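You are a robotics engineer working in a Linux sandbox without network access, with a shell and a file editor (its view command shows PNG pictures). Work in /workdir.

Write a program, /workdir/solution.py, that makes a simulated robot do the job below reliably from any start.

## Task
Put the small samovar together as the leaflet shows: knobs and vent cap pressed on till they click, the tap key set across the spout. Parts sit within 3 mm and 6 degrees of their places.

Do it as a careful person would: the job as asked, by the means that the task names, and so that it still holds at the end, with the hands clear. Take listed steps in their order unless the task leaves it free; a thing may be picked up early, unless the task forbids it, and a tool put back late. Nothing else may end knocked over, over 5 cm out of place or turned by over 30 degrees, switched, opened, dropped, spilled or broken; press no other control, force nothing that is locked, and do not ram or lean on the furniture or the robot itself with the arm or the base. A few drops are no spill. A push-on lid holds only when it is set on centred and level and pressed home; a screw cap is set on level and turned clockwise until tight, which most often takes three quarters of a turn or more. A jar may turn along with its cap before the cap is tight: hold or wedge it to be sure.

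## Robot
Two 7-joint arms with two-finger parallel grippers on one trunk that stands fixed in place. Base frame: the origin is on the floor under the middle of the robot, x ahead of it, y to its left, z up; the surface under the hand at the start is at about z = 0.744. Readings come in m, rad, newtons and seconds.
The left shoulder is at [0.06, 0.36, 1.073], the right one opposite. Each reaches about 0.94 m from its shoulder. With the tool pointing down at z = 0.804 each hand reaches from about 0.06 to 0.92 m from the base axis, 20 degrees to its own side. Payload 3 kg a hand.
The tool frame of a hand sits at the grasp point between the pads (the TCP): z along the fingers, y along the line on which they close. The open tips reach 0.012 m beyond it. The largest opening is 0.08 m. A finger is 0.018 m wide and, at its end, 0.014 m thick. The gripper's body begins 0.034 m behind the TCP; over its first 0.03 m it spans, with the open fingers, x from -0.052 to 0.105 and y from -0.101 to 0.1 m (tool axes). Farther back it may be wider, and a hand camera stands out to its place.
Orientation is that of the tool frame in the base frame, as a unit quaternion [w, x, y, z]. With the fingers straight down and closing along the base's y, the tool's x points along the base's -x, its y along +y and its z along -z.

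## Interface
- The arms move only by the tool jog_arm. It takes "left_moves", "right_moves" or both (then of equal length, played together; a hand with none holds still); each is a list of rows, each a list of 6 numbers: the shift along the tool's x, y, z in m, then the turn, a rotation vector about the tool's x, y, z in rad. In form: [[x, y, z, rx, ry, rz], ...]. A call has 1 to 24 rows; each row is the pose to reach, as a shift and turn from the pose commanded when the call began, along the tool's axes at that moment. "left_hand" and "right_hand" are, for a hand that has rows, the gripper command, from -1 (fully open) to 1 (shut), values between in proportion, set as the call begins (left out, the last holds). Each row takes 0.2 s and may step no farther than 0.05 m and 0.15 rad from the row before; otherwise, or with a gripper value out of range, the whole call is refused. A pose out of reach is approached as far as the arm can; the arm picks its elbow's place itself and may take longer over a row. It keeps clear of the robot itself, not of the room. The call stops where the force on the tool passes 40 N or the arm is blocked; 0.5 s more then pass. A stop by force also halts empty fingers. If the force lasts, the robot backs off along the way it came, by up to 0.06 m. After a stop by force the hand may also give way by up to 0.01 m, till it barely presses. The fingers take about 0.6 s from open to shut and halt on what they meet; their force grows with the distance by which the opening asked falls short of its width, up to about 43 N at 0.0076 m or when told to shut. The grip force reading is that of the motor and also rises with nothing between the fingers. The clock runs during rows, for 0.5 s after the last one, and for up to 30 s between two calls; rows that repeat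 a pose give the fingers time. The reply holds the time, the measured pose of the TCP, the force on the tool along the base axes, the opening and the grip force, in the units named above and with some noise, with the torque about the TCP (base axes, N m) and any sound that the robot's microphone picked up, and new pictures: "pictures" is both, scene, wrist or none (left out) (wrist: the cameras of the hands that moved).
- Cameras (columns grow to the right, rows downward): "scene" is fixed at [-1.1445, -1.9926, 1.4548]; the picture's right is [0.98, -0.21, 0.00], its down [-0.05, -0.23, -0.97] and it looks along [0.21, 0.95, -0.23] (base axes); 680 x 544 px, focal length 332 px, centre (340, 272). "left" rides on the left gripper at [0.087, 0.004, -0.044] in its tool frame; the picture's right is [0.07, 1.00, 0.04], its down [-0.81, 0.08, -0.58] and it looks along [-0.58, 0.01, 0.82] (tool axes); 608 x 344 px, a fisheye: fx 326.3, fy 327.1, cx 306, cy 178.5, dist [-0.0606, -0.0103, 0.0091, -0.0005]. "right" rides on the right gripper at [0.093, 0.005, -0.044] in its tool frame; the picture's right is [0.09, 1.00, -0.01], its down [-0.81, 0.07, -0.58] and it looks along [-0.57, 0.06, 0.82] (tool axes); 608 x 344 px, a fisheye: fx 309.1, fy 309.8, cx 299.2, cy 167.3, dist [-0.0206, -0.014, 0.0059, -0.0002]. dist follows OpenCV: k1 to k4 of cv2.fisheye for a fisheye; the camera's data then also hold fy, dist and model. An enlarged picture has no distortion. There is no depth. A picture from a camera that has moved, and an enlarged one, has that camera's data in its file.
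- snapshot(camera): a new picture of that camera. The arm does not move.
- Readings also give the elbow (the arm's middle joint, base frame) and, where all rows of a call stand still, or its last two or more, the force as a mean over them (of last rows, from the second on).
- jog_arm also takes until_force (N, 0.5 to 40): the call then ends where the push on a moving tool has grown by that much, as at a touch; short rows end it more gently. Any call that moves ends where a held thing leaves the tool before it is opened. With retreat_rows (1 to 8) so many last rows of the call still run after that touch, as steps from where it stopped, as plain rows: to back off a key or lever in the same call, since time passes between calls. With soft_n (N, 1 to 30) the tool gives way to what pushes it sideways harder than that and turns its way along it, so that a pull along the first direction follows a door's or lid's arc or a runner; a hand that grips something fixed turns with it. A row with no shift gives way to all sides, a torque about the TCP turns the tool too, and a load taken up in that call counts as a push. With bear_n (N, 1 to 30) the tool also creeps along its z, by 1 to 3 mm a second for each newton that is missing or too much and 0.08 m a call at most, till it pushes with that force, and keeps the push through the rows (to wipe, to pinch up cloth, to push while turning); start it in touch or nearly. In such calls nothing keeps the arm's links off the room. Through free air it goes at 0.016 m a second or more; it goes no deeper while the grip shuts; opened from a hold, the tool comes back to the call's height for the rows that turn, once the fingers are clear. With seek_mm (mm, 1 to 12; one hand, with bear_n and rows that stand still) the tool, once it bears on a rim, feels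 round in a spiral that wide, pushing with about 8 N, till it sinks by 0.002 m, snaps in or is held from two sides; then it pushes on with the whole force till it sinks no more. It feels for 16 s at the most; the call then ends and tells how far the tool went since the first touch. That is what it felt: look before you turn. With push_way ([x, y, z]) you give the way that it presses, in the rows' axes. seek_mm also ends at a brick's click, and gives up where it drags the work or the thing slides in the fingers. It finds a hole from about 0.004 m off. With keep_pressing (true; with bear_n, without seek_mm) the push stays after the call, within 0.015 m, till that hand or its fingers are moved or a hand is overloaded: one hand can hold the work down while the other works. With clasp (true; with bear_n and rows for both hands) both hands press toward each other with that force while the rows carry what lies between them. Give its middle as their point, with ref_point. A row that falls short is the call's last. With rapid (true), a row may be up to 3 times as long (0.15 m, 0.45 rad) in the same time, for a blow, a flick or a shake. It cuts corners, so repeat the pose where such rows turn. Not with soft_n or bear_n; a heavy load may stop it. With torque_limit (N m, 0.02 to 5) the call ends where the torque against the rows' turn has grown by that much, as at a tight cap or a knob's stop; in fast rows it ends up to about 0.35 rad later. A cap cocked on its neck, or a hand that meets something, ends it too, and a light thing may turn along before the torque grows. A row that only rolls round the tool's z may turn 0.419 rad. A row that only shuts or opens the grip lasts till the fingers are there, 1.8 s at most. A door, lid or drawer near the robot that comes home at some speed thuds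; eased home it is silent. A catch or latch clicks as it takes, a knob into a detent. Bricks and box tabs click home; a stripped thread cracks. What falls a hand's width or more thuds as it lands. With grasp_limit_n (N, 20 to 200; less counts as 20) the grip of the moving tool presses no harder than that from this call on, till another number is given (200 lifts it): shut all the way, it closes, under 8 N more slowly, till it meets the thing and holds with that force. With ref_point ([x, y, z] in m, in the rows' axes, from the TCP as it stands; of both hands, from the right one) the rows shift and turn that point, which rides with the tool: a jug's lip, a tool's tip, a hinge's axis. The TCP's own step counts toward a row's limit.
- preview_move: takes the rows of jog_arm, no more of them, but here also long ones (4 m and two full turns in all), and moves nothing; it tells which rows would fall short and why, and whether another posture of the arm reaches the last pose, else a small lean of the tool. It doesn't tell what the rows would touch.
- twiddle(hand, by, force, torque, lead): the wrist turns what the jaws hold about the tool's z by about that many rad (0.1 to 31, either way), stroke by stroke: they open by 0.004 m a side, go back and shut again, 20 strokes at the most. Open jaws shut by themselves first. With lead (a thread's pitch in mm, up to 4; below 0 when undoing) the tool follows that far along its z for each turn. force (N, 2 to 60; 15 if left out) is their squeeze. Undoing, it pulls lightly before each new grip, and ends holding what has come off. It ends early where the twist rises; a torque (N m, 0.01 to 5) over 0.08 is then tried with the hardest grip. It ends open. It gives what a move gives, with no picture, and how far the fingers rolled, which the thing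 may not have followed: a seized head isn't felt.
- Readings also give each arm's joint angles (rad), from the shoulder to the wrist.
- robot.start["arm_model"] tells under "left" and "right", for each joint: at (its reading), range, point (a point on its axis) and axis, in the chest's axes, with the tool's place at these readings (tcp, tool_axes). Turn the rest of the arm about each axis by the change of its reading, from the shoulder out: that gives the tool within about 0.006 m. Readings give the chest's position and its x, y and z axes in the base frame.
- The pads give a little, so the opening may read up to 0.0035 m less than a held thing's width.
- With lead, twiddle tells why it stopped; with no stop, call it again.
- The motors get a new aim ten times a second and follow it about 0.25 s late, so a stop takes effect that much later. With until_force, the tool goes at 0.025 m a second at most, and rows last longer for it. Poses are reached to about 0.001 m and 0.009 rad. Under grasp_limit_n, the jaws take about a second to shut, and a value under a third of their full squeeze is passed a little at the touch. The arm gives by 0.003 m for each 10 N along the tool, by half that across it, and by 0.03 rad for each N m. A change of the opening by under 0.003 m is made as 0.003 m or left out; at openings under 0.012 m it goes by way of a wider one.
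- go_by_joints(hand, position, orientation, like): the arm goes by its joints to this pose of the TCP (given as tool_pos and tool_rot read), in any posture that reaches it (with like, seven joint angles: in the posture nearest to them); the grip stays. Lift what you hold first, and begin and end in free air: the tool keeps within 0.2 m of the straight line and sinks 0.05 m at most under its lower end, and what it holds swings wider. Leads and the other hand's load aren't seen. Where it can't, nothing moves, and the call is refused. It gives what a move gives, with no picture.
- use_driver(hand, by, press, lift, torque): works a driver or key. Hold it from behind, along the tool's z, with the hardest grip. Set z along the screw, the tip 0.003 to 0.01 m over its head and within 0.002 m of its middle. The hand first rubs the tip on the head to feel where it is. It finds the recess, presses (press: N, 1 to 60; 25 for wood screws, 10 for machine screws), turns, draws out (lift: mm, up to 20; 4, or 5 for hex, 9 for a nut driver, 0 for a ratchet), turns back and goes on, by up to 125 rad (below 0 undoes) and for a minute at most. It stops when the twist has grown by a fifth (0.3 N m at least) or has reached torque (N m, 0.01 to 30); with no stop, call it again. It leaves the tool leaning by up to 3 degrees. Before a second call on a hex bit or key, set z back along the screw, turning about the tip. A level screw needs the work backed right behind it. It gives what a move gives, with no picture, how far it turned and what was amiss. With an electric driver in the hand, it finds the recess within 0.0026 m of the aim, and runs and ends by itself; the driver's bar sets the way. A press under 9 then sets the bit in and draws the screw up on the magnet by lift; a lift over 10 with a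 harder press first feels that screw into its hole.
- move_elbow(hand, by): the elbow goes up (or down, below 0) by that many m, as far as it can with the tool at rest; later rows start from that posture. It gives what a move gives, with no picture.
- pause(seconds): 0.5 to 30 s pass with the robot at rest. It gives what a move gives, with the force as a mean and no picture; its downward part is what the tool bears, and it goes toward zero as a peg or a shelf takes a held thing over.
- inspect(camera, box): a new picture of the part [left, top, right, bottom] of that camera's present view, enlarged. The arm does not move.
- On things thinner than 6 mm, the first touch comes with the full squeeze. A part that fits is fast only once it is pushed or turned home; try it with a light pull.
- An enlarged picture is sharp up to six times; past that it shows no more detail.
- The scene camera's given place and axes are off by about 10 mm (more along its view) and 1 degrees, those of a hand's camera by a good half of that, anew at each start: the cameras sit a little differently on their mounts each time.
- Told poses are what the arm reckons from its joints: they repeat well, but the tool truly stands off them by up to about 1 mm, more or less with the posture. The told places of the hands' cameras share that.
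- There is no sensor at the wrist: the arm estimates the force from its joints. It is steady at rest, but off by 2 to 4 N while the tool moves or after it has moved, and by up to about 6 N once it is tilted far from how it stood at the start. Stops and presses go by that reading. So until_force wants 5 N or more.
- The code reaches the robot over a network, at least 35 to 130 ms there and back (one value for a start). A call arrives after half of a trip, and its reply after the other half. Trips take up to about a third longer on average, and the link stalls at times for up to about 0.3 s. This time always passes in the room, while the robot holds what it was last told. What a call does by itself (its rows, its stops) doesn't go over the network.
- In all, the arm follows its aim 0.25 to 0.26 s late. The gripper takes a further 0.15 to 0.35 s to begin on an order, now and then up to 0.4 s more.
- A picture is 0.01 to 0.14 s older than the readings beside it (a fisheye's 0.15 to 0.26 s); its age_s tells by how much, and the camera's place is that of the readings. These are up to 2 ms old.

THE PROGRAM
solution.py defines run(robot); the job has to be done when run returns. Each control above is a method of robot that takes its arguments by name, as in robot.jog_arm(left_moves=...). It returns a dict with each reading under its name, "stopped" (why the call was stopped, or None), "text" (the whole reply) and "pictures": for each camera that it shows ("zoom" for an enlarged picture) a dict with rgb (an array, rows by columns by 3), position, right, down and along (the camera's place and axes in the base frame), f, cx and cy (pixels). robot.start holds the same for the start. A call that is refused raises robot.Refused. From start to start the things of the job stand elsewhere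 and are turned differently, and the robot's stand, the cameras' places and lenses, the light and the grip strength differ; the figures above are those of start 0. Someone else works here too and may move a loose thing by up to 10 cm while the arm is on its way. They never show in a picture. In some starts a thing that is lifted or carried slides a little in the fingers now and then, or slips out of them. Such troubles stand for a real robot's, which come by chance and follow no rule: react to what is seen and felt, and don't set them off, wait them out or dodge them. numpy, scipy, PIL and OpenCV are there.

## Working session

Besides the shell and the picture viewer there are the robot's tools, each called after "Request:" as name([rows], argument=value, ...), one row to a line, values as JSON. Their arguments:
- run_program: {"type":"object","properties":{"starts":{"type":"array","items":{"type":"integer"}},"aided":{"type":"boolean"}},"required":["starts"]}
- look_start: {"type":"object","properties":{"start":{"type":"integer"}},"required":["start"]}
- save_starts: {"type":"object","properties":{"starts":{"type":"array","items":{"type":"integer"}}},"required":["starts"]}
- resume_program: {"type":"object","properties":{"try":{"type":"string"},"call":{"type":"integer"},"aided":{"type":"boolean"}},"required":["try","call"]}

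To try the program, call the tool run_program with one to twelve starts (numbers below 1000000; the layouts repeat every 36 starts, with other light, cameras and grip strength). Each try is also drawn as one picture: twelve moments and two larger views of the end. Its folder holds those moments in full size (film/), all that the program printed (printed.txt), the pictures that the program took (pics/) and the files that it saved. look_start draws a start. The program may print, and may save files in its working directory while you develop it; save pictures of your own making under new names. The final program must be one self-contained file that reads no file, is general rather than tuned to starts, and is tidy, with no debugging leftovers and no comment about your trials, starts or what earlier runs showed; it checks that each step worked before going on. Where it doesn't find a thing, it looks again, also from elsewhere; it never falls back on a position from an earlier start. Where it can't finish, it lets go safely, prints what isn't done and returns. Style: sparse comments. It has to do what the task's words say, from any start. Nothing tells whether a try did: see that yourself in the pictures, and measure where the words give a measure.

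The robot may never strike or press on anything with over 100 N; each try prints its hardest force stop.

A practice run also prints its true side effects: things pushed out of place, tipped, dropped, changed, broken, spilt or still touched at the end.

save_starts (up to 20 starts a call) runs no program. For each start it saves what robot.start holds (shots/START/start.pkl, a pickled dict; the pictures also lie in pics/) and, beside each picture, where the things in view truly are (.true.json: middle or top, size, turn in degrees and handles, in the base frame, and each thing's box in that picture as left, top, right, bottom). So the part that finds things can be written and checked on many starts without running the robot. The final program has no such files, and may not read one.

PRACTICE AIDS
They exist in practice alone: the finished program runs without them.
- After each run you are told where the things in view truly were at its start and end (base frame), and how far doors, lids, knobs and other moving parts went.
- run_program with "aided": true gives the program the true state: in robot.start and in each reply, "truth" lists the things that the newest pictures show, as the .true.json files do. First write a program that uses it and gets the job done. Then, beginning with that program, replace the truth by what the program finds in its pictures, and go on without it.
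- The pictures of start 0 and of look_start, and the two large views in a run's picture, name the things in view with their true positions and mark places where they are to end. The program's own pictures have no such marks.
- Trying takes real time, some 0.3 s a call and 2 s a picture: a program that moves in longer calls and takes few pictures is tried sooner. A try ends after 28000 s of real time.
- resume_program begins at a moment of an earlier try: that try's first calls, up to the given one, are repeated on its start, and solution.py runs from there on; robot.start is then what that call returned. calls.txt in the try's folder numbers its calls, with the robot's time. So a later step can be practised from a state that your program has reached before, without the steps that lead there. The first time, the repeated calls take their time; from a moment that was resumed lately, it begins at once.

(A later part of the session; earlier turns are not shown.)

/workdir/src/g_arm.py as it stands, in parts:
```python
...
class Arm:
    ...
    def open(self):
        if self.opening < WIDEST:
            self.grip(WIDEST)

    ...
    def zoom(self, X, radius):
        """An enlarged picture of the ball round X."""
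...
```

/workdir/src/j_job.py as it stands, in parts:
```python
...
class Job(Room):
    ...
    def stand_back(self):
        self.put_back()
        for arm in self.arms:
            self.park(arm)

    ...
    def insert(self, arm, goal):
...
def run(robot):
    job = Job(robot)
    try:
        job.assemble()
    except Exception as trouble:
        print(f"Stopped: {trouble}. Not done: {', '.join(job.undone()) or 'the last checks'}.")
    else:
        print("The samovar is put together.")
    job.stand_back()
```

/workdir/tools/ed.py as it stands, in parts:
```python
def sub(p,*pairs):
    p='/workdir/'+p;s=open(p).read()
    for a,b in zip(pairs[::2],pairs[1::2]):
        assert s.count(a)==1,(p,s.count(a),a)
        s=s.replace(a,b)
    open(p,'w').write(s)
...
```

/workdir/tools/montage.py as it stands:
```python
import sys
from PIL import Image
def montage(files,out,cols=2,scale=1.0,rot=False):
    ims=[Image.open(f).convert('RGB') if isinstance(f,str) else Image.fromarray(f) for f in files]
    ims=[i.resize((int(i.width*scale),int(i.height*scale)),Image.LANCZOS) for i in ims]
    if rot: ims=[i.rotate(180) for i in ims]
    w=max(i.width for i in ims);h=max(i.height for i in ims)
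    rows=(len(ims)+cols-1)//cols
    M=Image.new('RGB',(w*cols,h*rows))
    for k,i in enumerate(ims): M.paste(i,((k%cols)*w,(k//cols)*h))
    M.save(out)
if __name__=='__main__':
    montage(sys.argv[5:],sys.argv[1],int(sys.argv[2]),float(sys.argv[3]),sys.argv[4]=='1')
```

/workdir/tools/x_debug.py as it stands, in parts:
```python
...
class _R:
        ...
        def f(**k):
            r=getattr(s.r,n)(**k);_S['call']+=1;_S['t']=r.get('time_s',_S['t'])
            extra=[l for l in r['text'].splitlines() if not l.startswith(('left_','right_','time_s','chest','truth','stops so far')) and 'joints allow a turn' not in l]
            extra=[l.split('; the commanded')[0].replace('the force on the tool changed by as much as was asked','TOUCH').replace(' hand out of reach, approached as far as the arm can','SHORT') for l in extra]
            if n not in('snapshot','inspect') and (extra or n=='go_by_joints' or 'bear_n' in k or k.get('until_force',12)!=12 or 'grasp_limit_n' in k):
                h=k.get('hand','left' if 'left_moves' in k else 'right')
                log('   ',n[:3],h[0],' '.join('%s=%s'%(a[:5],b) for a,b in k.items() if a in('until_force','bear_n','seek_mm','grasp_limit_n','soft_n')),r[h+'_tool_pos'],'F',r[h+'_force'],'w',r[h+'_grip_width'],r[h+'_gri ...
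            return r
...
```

```bash
cd /workdir; cat src/h_room.py
```

```text
# ---------------------------------------------------------------- the room

Route = namedtuple("Route", "path swing end")
SWINGS = (0, 0.5, -0.5, 1.0, -1.0)
TOPSY = 115 * DEG
# Directions to look from, in degrees off the line from the shoulder.
ANY_SIDE = (0, 40, -40, 80, -80, 120, -120)
SIDES = (20, -20), (100, 80, 120, 60), (-100, -80, -120, -60)


def standing(T):
    return abs(T[2, 2]) > np.cos(25 * DEG)


class Thing:
    """A part and where it is."""

    def __init__(self, name, shape, T, score=1.0):
        self.name, self.shape, self.T, self.score = name, shape, T, score
        self.seated, self.evidence = False, 0.0

    @property
    def sure(self):
        return self.score > (0.64 if self.name in DARK else 0.7)

    @property
    def middle(self):
        return carry(self.T, self.shape.middle)

    @property
    def spot(self):
        return np.r_[self.middle[:2], carry(self.T, self.shape.corners)[:, 2].min()]

    @property
    def cloud(self):
        return carry(self.T, self.shape.cloud)

    @property
    def opening(self):
        return self.size("width") + 10 * MM

    @property
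    def tilt(self):
        return angle(self.T[:3, 2], UP)

    @property
    def roll(self):
        """How far a lying part is turned about its axis from having its y level."""
        return 0.0 if standing(self.T) else np.arctan2(self.T[2, 1], -self.T[2, 0])

    def size(self, what):
        part = PARTS[self.name]
        if self.name == "key" and abs(np.sin(self.roll)) > 0.6:
            part = KEY_ON_EDGE
        elif self.tilt > TOPSY:
            part = UPENDED.get(self.name, part)
        return getattr(part, what) * MM * self.shape.scale


class Obstacles:
    """Points that the hand, its load and the arm must keep off."""

    def __init__(self, points, table):
        self.points, self.table, self.tree = points, table, cKDTree(points)

    def gap(self, X, limit):
        near = self.tree.query(X, distance_upper_bound=limit)[0]
        return np.minimum(np.minimum(near, limit), X[..., 2] - self.table)

    def hand_gap(self, T, opening, limit=20 * MM):
        centre, half = hand_boxes(opening)
        local = carry(inv(T), self.points)
        near = (local > (centre - half).min(0) - limit) & (local < (centre + half).max(0) + limit)
        gap = norm(np.maximum(np.abs(local[near.all(1), None] - centre) - half, 0)).min(initial=limit)
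        return min(gap, 4 * (carry(T, hand_corners(opening))[..., 2].min() - self.table))

    def loaded_gap(self, T, opening, load, limit):
        gap = self.hand_gap(T, opening, limit)
        return gap if load is None else min(gap, self.gap(carry(T, load), limit).min())

    def passable(self, path, opening, load, margin):
        """Whether a path keeps the margin, or nearly as much as its ends do."""
        ends = [(T, self.loaded_gap(T, opening, load, margin)) for T in (path[0], path[-1])]
        for T in path[1:-1]:
            needed = min(gap + 0.1 * apart(T, end)[0] for end, gap in ends)
            if self.loaded_gap(T, opening, load, margin) < 0.7 * min(needed, margin) - MM:
                return False
        return True

    def skim(self, path, opening, load, margin):
        """The heights that carry a load along a path just clear of what is under it."""
        outline = np.r_[load, hand_corners(opening).reshape(-1, 3)]
        heights = []
        for T in path:
            floor = self.table + margin - (outline @ T[2, :3]).min()
            z = floor + 0.26
            while z > floor:
                spare = self.loaded_gap(shifted(T, (z - T[2, 3]) * UP), opening, load, 0.08) - margin
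                if spare < 3 * MM:
                    break
                z = max(floor, z - spare - 4 * MM)
            heights.append(z)
        heights[0], heights[-1] = path[0, 2, 3], path[-1, 2, 3]
        k = np.arange(len(path))
        return (heights - 50 * MM * np.maximum(np.abs(k[:, None] - k) - 0.7, 0)).max(1)


def longest(flags, weights):
    """The stretch of true flags that has the most weight."""
    stretches = ndimage.label(flags)[0]
    return stretches == np.bincount(stretches, flags * weights).argmax()


def leaflet_points(cells, blocked, low, views):
    """The leaflet is a sheet that leans back from the straight front of a large blocked region."""
    far = cells[:, 0, 0] > 0.66
    x, y = cells[far, 0, 0][blocked[far].argmax(0)], cells[0, :, 1]
    inner = (x > 0.68) & (x < 1.0)
    if inner.sum() < 10:
        return np.zeros((0, 3))
    lines = [(slope, a - slope * b) for slope in np.arange(-0.6, 0.6, 0.02) for a, b in np.c_[x, y][inner][::4]]
    line = max(lines, key=lambda line: (np.abs(np.polyval(line, y) - x)[inner] < 6 * MM).sum())
    foot = np.c_[np.polyval(line, y), y, 0 * y + cells[0, 0, 2]]
    sill = (low & (np.abs(cells[..., 0] - foot[:, 0]) < 8 * MM)).any(0)
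    sill = ndimage.binary_dilation(ndimage.binary_opening(sill, np.ones(12)), iterations=3)
    behind = np.where(sill, 0, x - foot[:, 0])
    on_line = np.abs(behind) < 20 * MM
    core = np.flatnonzero(longest(behind < 20 * MM, on_line) & on_line)
    back = 0.52 * unit(np.array([1, -line[0], 0]))
    levels = np.arange(0, 0.29, 0.01)
    sheet = foot + 0.02 * back + levels[1:11, None, None] * (UP + back)
    solid = np.all([view.sample(view.bare(), view.project(sheet), False).sum(0) < 3 for view in views], 0)
    solid[core[0] + 3:core[-1] - 2] = True
    foot = foot[longest(ndimage.binary_dilation(solid), on_line)]
    return np.concatenate([foot[::2] + z * (UP + back) for z in levels]
                          + [foot[[0, -1]] + z * UP + d * back for z in levels for d in np.arange(z, 0.36, 0.02)])


def thinned(path):
    kept = [path[0]]
    for T, after in zip(path[1:], path[2:]):
        bent = angle(T[:3, 3] - kept[-1][:3, 3], after[:3, 3] - T[:3, 3]) > 0.3
        if row_count(kept[-1], after) > 0.98 or (bent and apart(kept[-1], T)[0] > MM):
            kept.append(T)
    return kept[1:] + [path[-1]]


def stroke(*poses):
    return np.array([poses[0]] + [between(A, B, k / 5) for A, B in zip(poses, poses[1:]) for k in range(1, 6)])


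class Room:
    """What stands on the table, how to look at it and how to get the arms round it."""

    def __init__(self, robot):
        self.arms = [Arm(robot, name) for name in ("left", "right")]
        self.table = TABLE_GUESS
        self.kit, self.body, self.things = None, None, []
        self.clutter = grid(*TABLE_AREA, 0.02, TABLE_GUESS + 0.28).reshape(-1, 3)
        self.spots = np.zeros((0, 3))
        self.spurned = []

    def obstacles(self, without=None):
        points = [self.clutter] + [thing.cloud for thing in self.things if thing is not without]
        if self.body:
            points.append(carry(self.body.T, self.kit["trim"].cloud))
        return Obstacles(np.concatenate(points), self.table)

    def with_only(self, things):
        """A copy of the room to plan in, with these things in it. The body comes first."""
        room = copy.copy(self)
        room.things = [copy.copy(thing) if thing.seated else thing for thing in things]
        room.body = room.things[0]
        return room

    def on_table(self, T):
        return T[2, 3] < self.table + 0.068

    def rise(self, thing, T):
        """How far a thing at T has to go up to be free."""
        return 22 * MM if self.on_table(T) else thing.size("travel") + HOVER

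    def links_clear(self, arm, track, obstacles, slack):
        centres, radii = arm.chain.spheres(track)
        other = self.arms[arm is self.arms[0]]
        theirs, sizes = other.chain.spheres(other.posture[None])
        return ((obstacles.gap(centres, 0.12) > radii + 8 * MM * slack).all()
                and (norm(centres[:, :, None] - theirs[0]) > radii[:, None] + sizes + 0.03 * slack).all()
                and centres[:, :9, 0].min() > 0.14 + 0.02 * slack and centres[..., 0].max() < 0.99 - 0.02 * slack)

    def route(self, arm, start, q, poses, opening, obstacles, load=None, margin=20 * MM, low=False, slack=1):
        """A free way to the first of the poses, from which the arm can go straight on through the others."""
        top = max(start[2, 3], poses[0][2, 3])
        high = max(top + 0.02, self.table + 0.3)
        ways = [(0, 0), (top, 0), (top + 0.05, 0), (top, 0.6), (high, 0), (high, 0.6), (high + 0.07, 0),
                (high + 0.07, 0.5), (high + 0.07, -0.5), (high + 0.07, 1.2)]
        if low:
            heights = obstacles.skim(arm.chain.paths(start, poses[0][None], 0)[0, CROSSING], opening, load, margin)
            ways[:0] = [(np.maximum(heights, self.table + z), 0) for z in (0, 0.08, 0.13)]
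        paths = np.concatenate([arm.chain.paths(start, poses[0][None], *way) for way in ways])
        onward = np.tile(stroke(*poses), (len(ways), 1, 1, 1))
        out, back = paths[:, :-8], np.concatenate([paths[:, -9:], onward], 1)
        tracks, room = arm.chain.follow(q, out)
        good = room.min(1) > np.clip(room[:, 0] - 0.01, -0.3, 0.05 * slack)
        for swing in SWINGS if len(poses) > 1 else (0,):
            if not good.any():
                break
            chosen = np.flatnonzero(good)
            turned = np.array([arm.chain.swung(q, swing) if swing else q for q in tracks[chosen, -1]])
            for k, like, track, room in zip(chosen, turned, *arm.chain.follow(turned, back[chosen])):
                if room.min() > 0.05 * slack and self.links_clear(arm, track, obstacles, slack):
                    good[k] = (self.links_clear(arm, tracks[k], obstacles, slack)
                               and obstacles.passable(paths[k], opening, load, margin))
                    if good[k]:
                        return Route(paths[k], like if swing else None, track[-1])
        return None

    def go(self, arm, *poses, margin=20 * MM, slacks=(1, 0), within=2.5 * MM):
        """Takes the hand to the first of the poses. False if there is no way."""
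        shift, turn = apart(arm.goal, poses[0])
        if shift < 5 * MM and turn < DEG and len(poses) == 1:
            return True
        load = arm.load and carry(arm.hold, arm.load.shape.cloud)
        obstacles = self.obstacles(arm.load)
        for slack in slacks:
            route = self.route(arm, arm.goal, arm.q, poses, arm.width, obstacles, load, margin, bool(arm.load), slack)
            if route:
                break
        else:
            return False
        if route.swing is None:
            stop = arm.run(thinned(route.path))
        else:
            stop = (arm.run(thinned(route.path[:-8])) or arm.take_posture(arm.goal, route.swing)
                    or arm.run(thinned(route.path[-9:])))
        if stop or not arm.reach(poses[0], within):
            raise Lost(f"the {arm.name} arm was stopped on its way" if stop else f"the {arm.name} arm fell short")
        return True

    def visit(self, arm, T, margin=20 * MM):
        """Takes an empty hand to a viewpoint. False if it doesn't get there."""
        try:
            return self.go(arm, T, margin=margin, slacks=(1,), within=20 * MM)
        except Lost:
            return False

    def park(self, arm, leeway=0.4):
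        for back in (0, 0, 0.06):
            try:
                if self.go(arm, arm.home, slacks=(1, 0, -2), within=20 * MM):
                    break
            except Lost:
                pass
            rise = max(0, self.table + 0.36 - arm.goal[2, 3])
            arm.run([shifted(arm.goal, np.array([-back, 0, rise]))], until_force=15)
        if np.abs(arm.q - arm.posture).max() > leeway or apart(arm.pose, arm.home)[0] > 0.02:
            arm.take_posture(arm.home, arm.posture)

    def make_way(self, arm):
        self.park(self.arms[arm is self.arms[0]])

    def nearest_arms(self, X):
        return sorted(self.arms, key=lambda arm: norm(X - arm.chain.shoulder) + 0.3 * norm(X - arm.pose[:3, 3]))

    def overview(self, offset=0.0):
        """Whole pictures of the table from all sides."""
        views = []
        for arm in self.arms:
            self.make_way(arm)
            self.park(arm)
            arm.open()
            for x, y, turn in ((0.38, 0.25, 0), (0.66, 0.12, -20), (0.68, 0.5, -90)):
                R = rot_z(arm.side * turn * DEG)
                if self.visit(arm, frame([x, arm.side * y, 1.15] + arm.side * offset * R[:, 1], R @ DOWN)):
                    views.append(arm.snapshot())
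        return views

    def survey(self, views):
        """Maps what is in the way. Gives the cells that hold something not yet known."""
        cells, heights = relief(views, self.table)
        wide = ndimage.binary_opening(np.pad(heights > 0, 12, constant_values=True), np.ones((11, 11)))
        labels, _ = ndimage.label(wide[12:-12, 12:-12] & ~self.covered(cells))
        blocked = np.isin(labels, labels[(heights > 0.29) & (labels > 0)])
        rest = (heights > 0) | specks(cells + 8 * MM * UP, views)
        rest &= ~ndimage.binary_dilation(blocked, iterations=2) & ~self.covered(cells)
        top = cv2.convexHull(np.argwhere(heights.T == 0).astype(np.int32))
        top = cv2.fillConvexPoly(np.zeros(rest.shape, np.uint8), top, 1)
        rest &= ndimage.binary_erosion(top, iterations=5) & (cells[..., 0] < 0.98)
        self.clutter = np.concatenate([leaflet_points(cells, blocked, rest, views)] + [
            cells[rest & (heights >= z)] + z * UP for z in np.arange(5, 70, 6) * MM])
        self.spots = cells[ndimage.distance_transform_edt(np.pad(~blocked, 1))[1:-1, 1:-1] * CELL > 0.09]
        return cells, rest

    def covered(self, cells):
        clouds = [thing.cloud for thing in self.things] + [carry(self.body.T, self.kit["trim"].cloud)]
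        points = np.concatenate(clouds)
        low = np.concatenate([cloud[:, 2] < self.table + (0.02 if thing is self.body else 0.07)
                              for thing, cloud in zip(self.things + [self.body], clouds)])
        near = cKDTree(points[low, :2]).query(cells[..., :2], distance_upper_bound=0.01)[0] < 8 * MM
        return ndimage.binary_fill_holes(near)

    def measure_body(self, offset):
        """Finds the body, and by it the table's height, the parts' size and how the cameras sit.

        Gives the whole pictures of the table, or None if the pictures don't bear the result out.
        """
        for arm in self.arms:
            arm.camera.error = np.eye(4)
        overview = self.overview(offset)
        self.set_body(*find_body(overview))
        self.survey(overview)
        views = []
        for arm in self.arms[::-1]:
            self.make_way(arm)
            for turn, elevation, distance in ((60, 30, 0.36), (40, 70, 0.25), (-50, 50, 0.24),
                                              (-15, 15, 0.24), (0, 50, 0.42)):
                for ease in (0, 0.25, 0.5, 0.75, 1):
                    azimuth = arm.bearing(self.body.middle) - arm.side * turn * (1 - ease) * DEG
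                    pitch = (elevation + ease * (40 - elevation)) * DEG
                    stand = arm.sight(self.body.middle, azimuth, pitch, distance + 0.04 * ease)
                    if self.visit(arm, stand, 40 * MM):
                        views.append(arm.zoom(self.body.middle, 0.14))
                        break
        shape, T = self.body.shape, self.body.T
        sightings = [sighting(shape, T, view) for view in views]
        self.set_body(*calibrate(shape, T, views, (6, 4, 3, 2, 2), sightings))
        supports = [Trace(self.body.shape, self.body.T, view).support() for view in views]
        return overview if len(views) > 6 and np.sort(supports)[1] > 0.45 else None

    def set_body(self, T, scale):
        self.kit, self.table = make_kit(scale), T[2, 3]
        self.body = Thing("body", self.kit["body"], T)
        self.body.seated = True
        self.things = [self.body]

    def riders(self, host):
        return [thing for thing in self.things[1:] if thing.seated and SEATS[thing.name][0] == host.name]

    def move(self, thing, T):
        """Notes a new pose for a thing and all that sits on it."""
        for rider in self.riders(thing):
            self.move(rider, T @ inv(thing.T) @ rider.T)
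        thing.T = T

    def outline(self, host):
        """A thing's shape together with what has clicked onto it, and those parts."""
        riders = [thing for thing in self.riders(host) if thing.name in CLICKS]
        lathes = [Lathe(thing.shape.lathes[0].a / MM, carry(inv(host.T), thing.T[:3, 3]) / host.shape.scale / MM)
                  for thing in riders]
        return Shape(host.shape.lathes + lathes, host.shape.scale, host.shape.pinned), riders

    def follow_body(self, overview=()):
        """Measures anew where the body stands and how its lid is turned. False if it isn't seen there."""
        body = self.body
        if overview and (on_bare(body.cloud, overview) > 0.02 or tap_support(body.shape, body.T, overview) < 0.3):
            T = frame(np.r_[body_spot(overview)[:2], self.table])
            for radius in (0.08, 0.02):
                guesses = [T @ spun(a * DEG) for a in range(0, 360, 6)]
                T = locate(body.shape, guesses, overview, radius, (80, 80) + ON_TABLE[2:])[0]
            self.move(body, tap_first(body.shape, T, overview))
            self.survey(overview)
        view = self.peer(body.middle, 0.14, 0.36, body)
        if view is None:
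            return False
        guesses = [body.T @ spun(a * DEG) for a in range(-20, 21, 4)]
        T, support = locate(body.shape, guesses, [view], 35 * MM, ON_TABLE, others=self.around(body.middle, 0.1, body))
        if support < 0.5:
            return False
        self.move(body, T)
        for lid in set(self.named("lid")) & set(self.riders(body)):
            shape, riders = self.outline(lid)
            others = self.around(lid.middle, 0.1, lid, *riders)
            self.move(lid, turn_by_pins(shape, lid.T, view, others, 40))
        return True

    def peer(self, X, radius, distance, thing=None, turns=ANY_SIDE):
        """An enlarged picture of the ball round X from where nothing else hides it, or None."""
        obstacles = self.obstacles()
        others = [other.cloud for other in self.things if not (thing and other.seated)]
        blinds = cKDTree(np.concatenate(others + [self.clutter[norm(self.clutter - X) > radius], [X - UP]]))

        def in_sight(eye):
            return blinds.query(np.linspace(X + 25 * MM * unit(eye - X), eye, 80))[0].min() > 12 * MM

        for arm in self.arms:
            view = arm.view_from(arm.pose)
            ray = X - view.eye
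            if (0 in turns and view.inside(view.project(X), 0.8 * radius / view.pixel_size(X))
                    and angle(ray, view.T[:3, 2]) < 20 * DEG and angle(ray, -UP) < 55 * DEG
                    and norm(ray) < 1.4 * distance and in_sight(view.eye)):
                return arm.zoom(X, radius)
        for elevation, arm, turn in itertools.product((50, 35, 70), self.nearest_arms(X), turns):
            T = arm.sight(X, arm.bearing(X) - arm.side * turn * DEG, elevation * DEG, distance)
            if (in_sight(arm.view_from(T).eye) and obstacles.hand_gap(T, WIDEST) >= 20 * MM
                    and arm.room_at(T[None])[0] > 0.15):
                self.make_way(arm)
                if self.visit(arm, T):
                    arm.open()
                    return arm.zoom(X, radius)
        return None

    def wanted(self):
        """The parts that aren't surely found."""
        return [name for name in PARTS if sum(thing.sure for thing in self.named(name)) < STEPS.count(name)]

    def take_stock(self, overview, variant=0):
        """Looks closely at whatever the whole pictures show on the table; in the later variants from the sides."""
        turns = SIDES[variant] + ANY_SIDE[1:] if variant else ANY_SIDE
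        self.things = [thing for thing in self.things
                       if thing.seated or (thing.sure and on_bare(thing.cloud, overview) < 0.04)]
        cells, unknown = self.survey(overview)
        closeups = []
        while unknown.any() and self.wanted():
            depth = ndimage.gaussian_filter(ndimage.distance_transform_edt(unknown), 1) * unknown
            spot, size = cells.reshape(-1, 3)[depth.argmax()], depth.max() * CELL
            if size < 1.5 * MM:
                break
            view = next((view for X, view in closeups if norm(X - spot) < 32 * MM), None)
            if view is None:
                view = self.peer(spot + 20 * MM * UP, 55 * MM + size / 2, 0.3, turns=turns)
                closeups += [(spot, view)] if view else []
            thing = view and self.identify(self.wanted(), spot, view, overview, 15 * MM + size / 3, None, variant > 0)
            if thing and not thing.sure:
                view = self.peer(thing.middle, thing.shape.radius + 30 * MM, 0.25, thing, SIDES[1] + SIDES[2])
                again = view and self.identify(self.wanted(), thing.spot, view, overview, thorough=False)
                thing = max(thing, again or thing, key=lambda thing: thing.score)
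            if thing:
                self.add(thing)
                unknown &= ~self.covered(cells)
            unknown &= norm(cells - spot) > max(size, 10 * MM) + CELL
        self.survey(overview)

    def add(self, thing):
        self.things.append(thing)
        same = self.named(thing.name)
        if len(same) > STEPS.count(thing.name):
            self.things.remove(min(same, key=lambda other: other.score + other.seated))

    def named(self, name):
        return [thing for thing in self.things if thing.name == name]

    def seats(self, name):
        """The free seats for a part."""
        host, places = SEATS[name]
        host = self.named(host)[0]
        poses = [host.T @ frame(np.array(p) * MM * host.shape.scale) for p in places]
        taken = [thing.T for thing in self.named(name) if thing.seated]
        return [T for T in poses if all(apart(T, other)[0] > 0.02 for other in taken)]

    def around(self, X, radius, *without):
        """The shapes and poses of the things that may hide a place."""
        return [(thing.shape, thing.T) for thing in self.things
                if thing not in without and norm(thing.middle - X) < radius + thing.shape.radius]

    def identify(self, names, spot, view, overview=(), radius=18 * MM, without=None, thorough=True):
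        """The part that stands or lies near this spot of a level surface, or None."""
        others = self.around(spot, 0.05, without)

        def fitted(name, rests, doubt, tries, least):
            shape = self.kit[name]
            guesses = [shape.lying(spot, yaw * DEG, tilt * DEG, roll * DEG) for tilt, roll in rests
                       for yaw in range(0, 360, 15 if tilt % 180 or name == "key" else 360)]
            if all(on_bare(carry(T, shape.cloud[::9]), overview) > 0.5 for T in guesses):
                return None
            T, support = locate(shape, guesses, [view], radius, doubt, others=others, tries=tries)
            thing = Thing(name, shape, T, support - 2 * on_bare(carry(T, shape.cloud), overview))
            thing.evidence = (thing.score - 0.5) * Trace(shape, T, view, others).length
            taken = any(norm(other.middle - thing.middle) < 15 * MM for other in self.things if other is not without)
            return thing if thing.score > least and not taken and coloured_like(thing, view) else None

        found = [fitted(name, [rest], ON_TABLE, 3, 0.58) for name in names for rest in RESTS[name]]
        if thorough and len(names) < 3 and not any(thing and thing.sure for thing in found):
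            for name in names:
                rests = itertools.product(range(15, 180, 15), range(0, 180, 30 if name == "key" else 180))
                found.append(fitted(name, rests, PROPPED, 12, 0.66))
        return max(filter(None, found), key=lambda thing: (thing.sure, thing.evidence), default=None)


def coloured_like(thing, view):
    """Whether the pixels within a thing are dark or not, as that part is."""
    away = ndimage.distance_transform_edt(view.silhouette(thing.shape, thing.T) == 0) * view.pixel_size(thing.middle)
    light = view.rgb.max(2)
    inside, round_it = light[away == 0], light[(away > 0) & (away < 3.5 * MM)]
    if min(len(inside), len(round_it)) < 50:
        return False
    if thing.name in DARK:
        return np.percentile(inside, 70) < 0.82 * np.percentile(round_it, 60 if thing.score > 0.75 else 30)
    return np.percentile(inside, 70) > 0.4 * np.median(round_it)
```

```bash
cd /workdir/tools; python - <<'E'
from ed import *
import os
os.chdir('/workdir')
sub('src/j_job.py', '''        print("The samovar is put together.")
    job.stand_back()''', '''        print("The samovar is put together.")
    with contextlib.suppress(Failed, robot.Refused):
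        job.stand_back()''')
E
cd /workdir; python tools/build.py; tail -14 solution.py; grep -n "#" solution.py | cut -c1-150; awk 'length>120' solution.py | wc -l; grep -n "print\|open(\|truth\|pickle\|imwrite" solution.py; cat src/c_kit.py
```

```text
2193 lines
            self.look_at_result(arm, thing)
        return clicked or thing.T[2, 3] - seat[2, 3] < MM


def run(robot):
    job = Job(robot)
    try:
        job.assemble()
    except Exception as trouble:
        print(f"Stopped: {trouble}. Not done: {', '.join(job.undone()) or 'the last checks'}.")
    else:
        print("The samovar is put together.")
    with contextlib.suppress(Failed, robot.Refused):
        job.stand_back()
38:# ---------------------------------------------------------------- geometry
119:# ---------------------------------------------------------------- shapes
244:# In mm: the height of the grip and of the lowest fingertip over the part's foot, the width there and
245:# how far the part slides onto its seat.
265:# The tilts and rolls at which a part can rest, in degrees.
279:# What each part goes on, and where its foot then is in that one's frame, in mm.
336:# ---------------------------------------------------------------- vision
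678:# ---------------------------------------------------------------- arms
953:# ---------------------------------------------------------------- the room
958:# Directions to look from, in degrees off the line from the shoulder.
1441:# ---------------------------------------------------------------- planning
1756:# ---------------------------------------------------------------- the job
0
540:    doubt gives how far the truth may be from a guess along and about the axes, in mm and degrees.
915:    def open(self):
1223:            arm.open()
1350:                    arm.open()
1816:                print(f"{name}: {trouble}")
2189:        print(f"Stopped: {trouble}. Not done: {', '.join(job.undone()) or 'the last checks'}.")
2191:        print("The samovar is put together.")
class Shape:
    """A part made of lathes, with its origin in the middle of its foot and z along its axis."""

    def __init__(self, lathes, scale, pinned=False):
        self.lathes, self.scale, self.pinned = lathes, scale, pinned
        self.rings = [lathe.rings() * scale for lathe in lathes]
        self.corners = np.concatenate(self.rings).reshape(-1, 3)
        self.height = self.corners[:, 2].max()
        self.middle = np.array([0, 0, self.height / 2])
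        self.radius = norm(self.corners - self.middle).max()
        self.cloud = scale * np.concatenate([lathe.surface(7 * MM) for lathe in lathes])

    def edges(self, eye, step):
        found = [lathe.edges(eye / self.scale, step / self.scale) for lathe in self.lathes]
        X, tangents, outline = map(np.concatenate, zip(*found))
        return X * self.scale, tangents, outline

    def hides(self, X, eye):
        hidden = np.zeros(len(X), bool)
        for lathe in self.lathes:
            hidden[~hidden] = lathe.hides(X[~hidden] / self.scale, eye / self.scale)
        return hidden

    def lying(self, spot, yaw, tilt, roll=0.0):
        """The pose with its middle over a spot on a level surface."""
        R = rot_z(yaw) @ rot_y(tilt) @ rot_z(roll)
        return frame(spot - np.r_[(R @ self.middle)[:2], (self.corners @ R[2]).min()], R)


# In mm: the height of the grip and of the lowest fingertip over the part's foot, the width there and
# how far the part slides onto its seat.
Part = namedtuple("Part", "grip floor width travel")
PARTS = {
    "key": Part(33, 22, 32.8, 22),
    "basket": Part(57, 51.7, 33.9, 50),
    "lid": Part(22, 15.5, 44.0, 47),
    "knob": Part(11, 2.5, 17.9, 9),
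    "cap": Part(7, 2.5, 16.9, 8),
    "damper": Part(18, 13, 13.0, 7),
    "crown": Part(55, 44, 57.9, 63),
}
KEY_ON_EDGE = Part(40, 29, 5, 22)
UPENDED = {
    "basket": Part(12, -50, 26.6, 0),
    "lid": Part(10, -50, 50, 0),
    "knob": Part(11, -50, 17.9, 0),
    "cap": Part(6, -50, 16.9, 0),
    "damper": Part(8, -50, 33.9, 0),
    "crown": Part(9, -50, 51.6, 0),
}
# The tilts and rolls at which a part can rest, in degrees.
RESTS = {
    "key": [(0, 0), (80.5, 12), (80.5, -12), (99.5, 15), (99.5, -15), (72.4, 90)],
    "basket": [(0, 0), (85.5, 0), (180, 0)],
    "lid": [(0, 0), (180, 0)],
    "knob": [(90, 0), (0, 0), (180, 0)],
    "cap": [(0, 0), (90, 0), (180, 0)],
    "damper": [(0, 0), (50, 0), (129.5, 0)],
    "crown": [(0, 0), (86.2, 0), (180, 0)],
}
STEPS = ("key", "basket", "lid", "knob", "knob", "cap", "damper", "crown")
KEYED = {"key": 2, "lid": 1}
CLICKS = ("knob", "cap")
DARK = ("knob", "basket")
# What each part goes on, and where its foot then is in that one's frame, in mm.
SEATS = {
    "key": ("body", [(118, 0, 76)]),
    "basket": ("body", [(0, 0, 168.1)]),
    "lid": ("body", [(0, 0, 172.1)]),
    "knob": ("lid", [(0, 47, 13), (0, -47, 13)]),
    "cap": ("lid", [(47, 0, 13)]),
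    "damper": ("basket", [(0, 0, 55)]),
    "crown": ("lid", [(0, 0, 13)]),
}


def make_kit(scale):
    """The parts' shapes. The body's x points along the spout, the lid's toward the vent."""
    level = rot_y(np.pi / 2)
    pin = [(0, 13), (2.72, 13), (2.72, 20), (1.8, 22), (0, 22)]
    kit = {
        "body": [
            Lathe([(0, 50), (33, 50), (61, 66.3), (70.2, 79.1), (75.9, 104.4), (75.9, 144.9),
                   (73.2, 160.5), (70.4, 165.7), (63.3, 171.8), (64, 178.1), (63, 178.1),
                   (62, 171.8), (72, 154), (72, 103), (51, 61), (17, 53), (17, 217),
                   (16.5, 218.1), (15.7, 218.1), (15.7, 61), (0, 61)], crease=55),
            Lathe([(0, 66), (6.1, 66), (10.5, 72), (10.5, 95), (11.5, 98), (7.15, 98),
                   (6.15, 97), (6.15, 72), (0, 72)], (118, 0, 0), crease=40),
            rod(5.3, 50, (0, 102, 152), level), rod(5.3, 50, (0, -102, 152), level),
            rod(5.8, 44, (88, 0, 82), level)],
        "key": [
            Lathe([(0, 0), (4, 0), (5.48, 2), (5.48, 22), (8.96, 22), (8.96, 25), (4, 28),
                   (0, 28)], crease=40),
            hoop(6.4, 2.5, (0, 7.5, 36)), hoop(6.4, 2.5, (0, -7.5, 36)), hoop(6.4, 2.5, (0, 0, 46))],
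        "basket": [
            Lathe([(0, 0), (11.5, 0), (13.3, 3), (13.3, 50), (16.96, 50), (16.96, 62), (13.95, 62),
                   (12.2, 60), (12.2, 2), (0, 2)])],
        "lid": [
            Lathe([(18, 11.5), (57, 10), (57, 0), (58.5, 0), (59.7, 1.5), (59.7, 6), (66, 6), (66, 9),
                   (57.8, 13), (22, 13), (22, 28), (21, 29), (18, 29)]),
            Lathe(pin, (0, 47, 0)), Lathe(pin, (0, -47, 0)),
            Lathe([(0, 13), (4.47, 13), (4.47, 19), (3.3, 21), (0, 21)], (47, 0, 0))],
        "knob": [
            Lathe([(0, 10), (3.35, 10), (3.35, 1), (4.35, 0), (6.96, 0), (6.96, 4), (8.93, 7),
                   (8.93, 18), (5.96, 22), (0, 22)], crease=40)],
        "cap": [
            Lathe([(0, 9), (5.1, 9), (5.1, 1), (6.1, 0), (8.46, 0), (8.46, 12), (5.5, 14.5), (0, 15)],
                  crease=40)],
        "damper": [
            Lathe([(0, 0), (11.1, 0), (12.3, 1.5), (12.3, 7), (16.96, 7), (16.96, 9), (6.5, 12),
                   (6.5, 22), (4, 25), (0, 25)], crease=45)],
        "crown": [
            Lathe([(23.3, 0), (25.8, 0), (25.8, 13), (24.5, 15), (24.5, 39), (28.95, 47.5),
                   (28.95, 62), (27.9, 62), (27.9, 47.5), (23.3, 39.3)], crease=45)],
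    }
    kit["trim"] = ([rod(38, 34, (0, 0, 33)), rod(8, 30, (140, 0, 80), level), rod(10, 42, (146, 0, 62))]
                   + [rod(7, 110, (0, y, 7), level) for y in range(-48, 49, 16)]
                   + [rod(7, 46, (x, 88 * y, 134), rot_x(-y * 38 * DEG)) for x in (-20, 20) for y in (-1, 1)])
    return {name: Shape(lathes, scale, name == "lid") for name, lathes in kit.items()}
```

Request:
run_program(starts=[23,24,25,26,27])

```text
start 23: the program ran to its end; ended at 673 s after 332 calls; force stops 0; side effects: none; picture: runs/040_start23/film.png
truly, at the start (base frame, m): trefoil tap key middle [0.486, -0.054, 0.765], turned 41.0 degrees; charcoal basket middle [0.561, 0.261, 0.768], turned 77.0 degrees; samovar lid ring middle [0.693, 0.27, 0.752], turned 80.0 degrees; chimney damper middle [0.676, -0.209, 0.75], turned 19.0 degrees; pierced crown middle [0.697, -0.264, 0.768], turned -142.0 degrees; black lid knob middle [0.777, -0.275, 0.747], turned 48.0 degrees; black lid knob middle [0.509, 0.018, 0.747], turned -35.0 degrees; copper vent cap middle [0.533, 0.12, 0.745], turned 112.0 degrees; samovar body middle [0.714, -0.029, 0.842], turned -34.0 degrees
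truly, at the end (base frame, m): trefoil tap key middle [0.671, -0.094, 0.837], turned -34.0 degrees; charcoal basket middle [0.734, -0.001, 0.928], turned 74.0 degrees; samovar lid ring middle [0.734, 0.0, 0.916], turned -33.0 degrees; chimney damper middle [0.734, 0.0, 0.963], turned 89.0 degrees; pierced crown middle [0.734, 0.0, 0.944], turned -129.0 degrees; black lid knob middle [0.772, -0.024, 0.925], turned -79.0 degrees; black lid knob middle [0.696, 0.024, 0.925], turned -156.0 degrees; copper vent cap middle [0.71, -0.038, 0.922], turned 94.0 degrees
knob: it is no longer where it was
The samovar is put together.

start 24: the program ran to its end; ended at 1073 s after 527 calls; force stops 0; side effects: none; picture: runs/040_start24/film.png
truly, at the start (base frame, m): trefoil tap key middle [0.663, -0.161, 0.76], turned 132.0 degrees; charcoal basket middle [0.92, -0.247, 0.764], turned 35.0 degrees; samovar lid ring middle [0.66, 0.276, 0.747], turned -83.0 degrees; chimney damper middle [0.484, 0.13, 0.745], turned -42.0 degrees; pierced crown middle [0.477, 0.239, 0.764], turned -177.0 degrees; black lid knob middle [0.688, 0.39, 0.741], turned -68.0 degrees; black lid knob middle [0.652, 0.183, 0.741], turned 167.0 degrees; copper vent cap middle [0.767, -0.227, 0.74], turned -131.0 degrees; samovar body middle [0.609, 0.019, 0.844], turned -107.0 degrees; small samovar leaflet middle [0.885, 0.399, 0.864], turned -83.0 degrees
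truly, at the end (base frame, m): trefoil tap key middle [0.528, 0.044, 0.839], turned 71.0 degrees; charcoal basket middle [0.643, 0.008, 0.937], turned 9.0 degrees; samovar lid ring middle [0.644, 0.008, 0.924], turned -109.0 degrees; chimney damper middle [0.643, 0.008, 0.975], turned -29.0 degrees; pierced crown middle [0.644, 0.007, 0.955], turned 177.0 degrees; black lid knob middle [0.628, -0.038, 0.934], turned 29.0 degrees; black lid knob middle [0.66, 0.054, 0.934], turned 158.0 degrees; copper vent cap middle [0.598, 0.024, 0.931], turned -151.0 degrees
basket: it is not in the fingers
knob: it is not in the fingers
knob: it is not in the fingers
crown: it is not in the fingers
The samovar is put together.

start 25: the program ran to its end; ended at 715 s after 359 calls; force stops 0; side effects: none; picture: runs/040_start25/film.png
truly, at the start (base frame, m): trefoil tap key middle [0.577, -0.237, 0.768], turned 109.0 degrees; charcoal basket middle [0.662, 0.244, 0.772], turned -98.0 degrees; samovar lid ring middle [0.806, 0.196, 0.755], turned -149.0 degrees; chimney damper middle [0.824, -0.376, 0.752], turned -127.0 degrees; pierced crown middle [0.702, -0.273, 0.772], turned -98.0 degrees; black lid knob middle [0.618, 0.101, 0.749], turned -64.0 degrees; black lid knob middle [0.574, 0.167, 0.749], turned -84.0 degrees; copper vent cap middle [0.545, -0.165, 0.747], turned 145.0 degrees; samovar body middle [0.787, -0.115, 0.856], turned -118.0 degrees
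truly, at the end (base frame, m): trefoil tap key middle [0.709, -0.074, 0.85], turned 60.0 degrees; charcoal basket middle [0.821, -0.133, 0.953], turned 166.0 degrees; samovar lid ring middle [0.821, -0.133, 0.94], turned -118.0 degrees; pierced crown middle [0.82, -0.133, 0.971], turned -96.0 degrees; black lid knob middle [0.797, -0.178, 0.95], turned -148.0 degrees; black lid knob middle [0.845, -0.088, 0.95], turned 106.0 degrees; copper vent cap middle [0.776, -0.109, 0.946], turned 117.0 degrees
basket: it is no longer where it was
The samovar is put together.

start 26: the program ran to its end; ended at 695 s after 362 calls; force stops 0; side effects: none; picture: runs/040_start26/film.png
truly, at the start (base frame, m): trefoil tap key middle [0.538, -0.259, 0.761], turned -179.0 degrees; charcoal basket middle [0.553, -0.086, 0.764], turned 64.0 degrees; samovar lid ring middle [0.564, 0.189, 0.749], turned -39.0 degrees; chimney damper middle [0.549, 0.04, 0.747], turned 93.0 degrees; pierced crown middle [0.665, -0.36, 0.764], turned 161.0 degrees; black lid knob middle [0.769, 0.123, 0.743], turned 47.0 degrees; black lid knob middle [0.544, -0.475, 0.743], turned -37.0 degrees; copper vent cap middle [0.432, -0.238, 0.742], turned -34.0 degrees; samovar body middle [0.726, -0.157, 0.837], turned -108.0 degrees
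truly, at the end (base frame, m): trefoil tap key middle [0.654, -0.133, 0.832], turned -108.0 degrees; charcoal basket middle [0.758, -0.169, 0.921], turned 39.0 degrees; samovar lid ring middle [0.758, -0.168, 0.909], turned -108.0 degrees; chimney damper middle [0.758, -0.169, 0.955], turned 61.0 degrees; pierced crown middle [0.759, -0.168, 0.937], turned 173.0 degrees; black lid knob middle [0.771, -0.126, 0.918], turned 102.0 degrees; copper vent cap middle [0.716, -0.155, 0.915], turned -74.0 degrees
lid: it is not in the fingers
The samovar is put together.

start 27: the program ran to its end; ended at 660 s after 325 calls; force stops 0; side effects: none; picture: runs/040_start27/film.png
truly, at the start (base frame, m): trefoil tap key middle [0.675, -0.239, 0.758], turned 30.0 degrees; charcoal basket middle [0.759, 0.14, 0.761], turned 12.0 degrees; samovar lid ring middle [0.597, 0.273, 0.745], turned -145.0 degrees; chimney damper middle [0.518, 0.063, 0.743], turned -37.0 degrees; pierced crown middle [0.799, -0.262, 0.761], turned 105.0 degrees; black lid knob middle [0.602, -0.261, 0.739], turned -122.0 degrees; black lid knob middle [0.633, 0.064, 0.739], turned 69.0 degrees; copper vent cap middle [0.568, -0.194, 0.738], turned 108.0 degrees; samovar body middle [0.786, -0.088, 0.84], turned -135.0 degrees
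truly, at the end (base frame, m): trefoil tap key middle [0.685, -0.112, 0.834], turned 75.0 degrees; charcoal basket middle [0.8, -0.14, 0.93], turned -17.0 degrees; samovar lid ring middle [0.8, -0.14, 0.918], turned -104.0 degrees; chimney damper middle [0.8, -0.14, 0.967], turned -65.0 degrees; pierced crown middle [0.8, -0.139, 0.947], turned 143.0 degrees; black lid knob middle [0.788, -0.186, 0.927], turned -74.0 degrees; black lid knob middle [0.811, -0.094, 0.927], turned 105.0 degrees; copper vent cap middle [0.754, -0.128, 0.924], turned 94.0 degrees
The samovar is put together.
```

```bash
cd /workdir; cat > tools/last.py <<'E'
import sys,glob
sys.path.insert(0,'/workdir/tools')
from montage import montage
from PIL import Image
import numpy as np
ims=[]
for d in sys.argv[1:]:
    fs=sorted(glob.glob(f'/workdir/runs/{d}/pics/*zoom.png'),key=lambda f:int(f.split('/')[-1].split('_')[0]))[-3:]
    ims+=[np.array(Image.open(f).convert('RGB').resize((400,400),Image.LANCZOS).rotate(180)) for f in fs]
montage(ims,'/workdir/view/a.png',3)
E
python tools/last.py 040_start25 040_start26 040_start27
```

```text
(no output)
```

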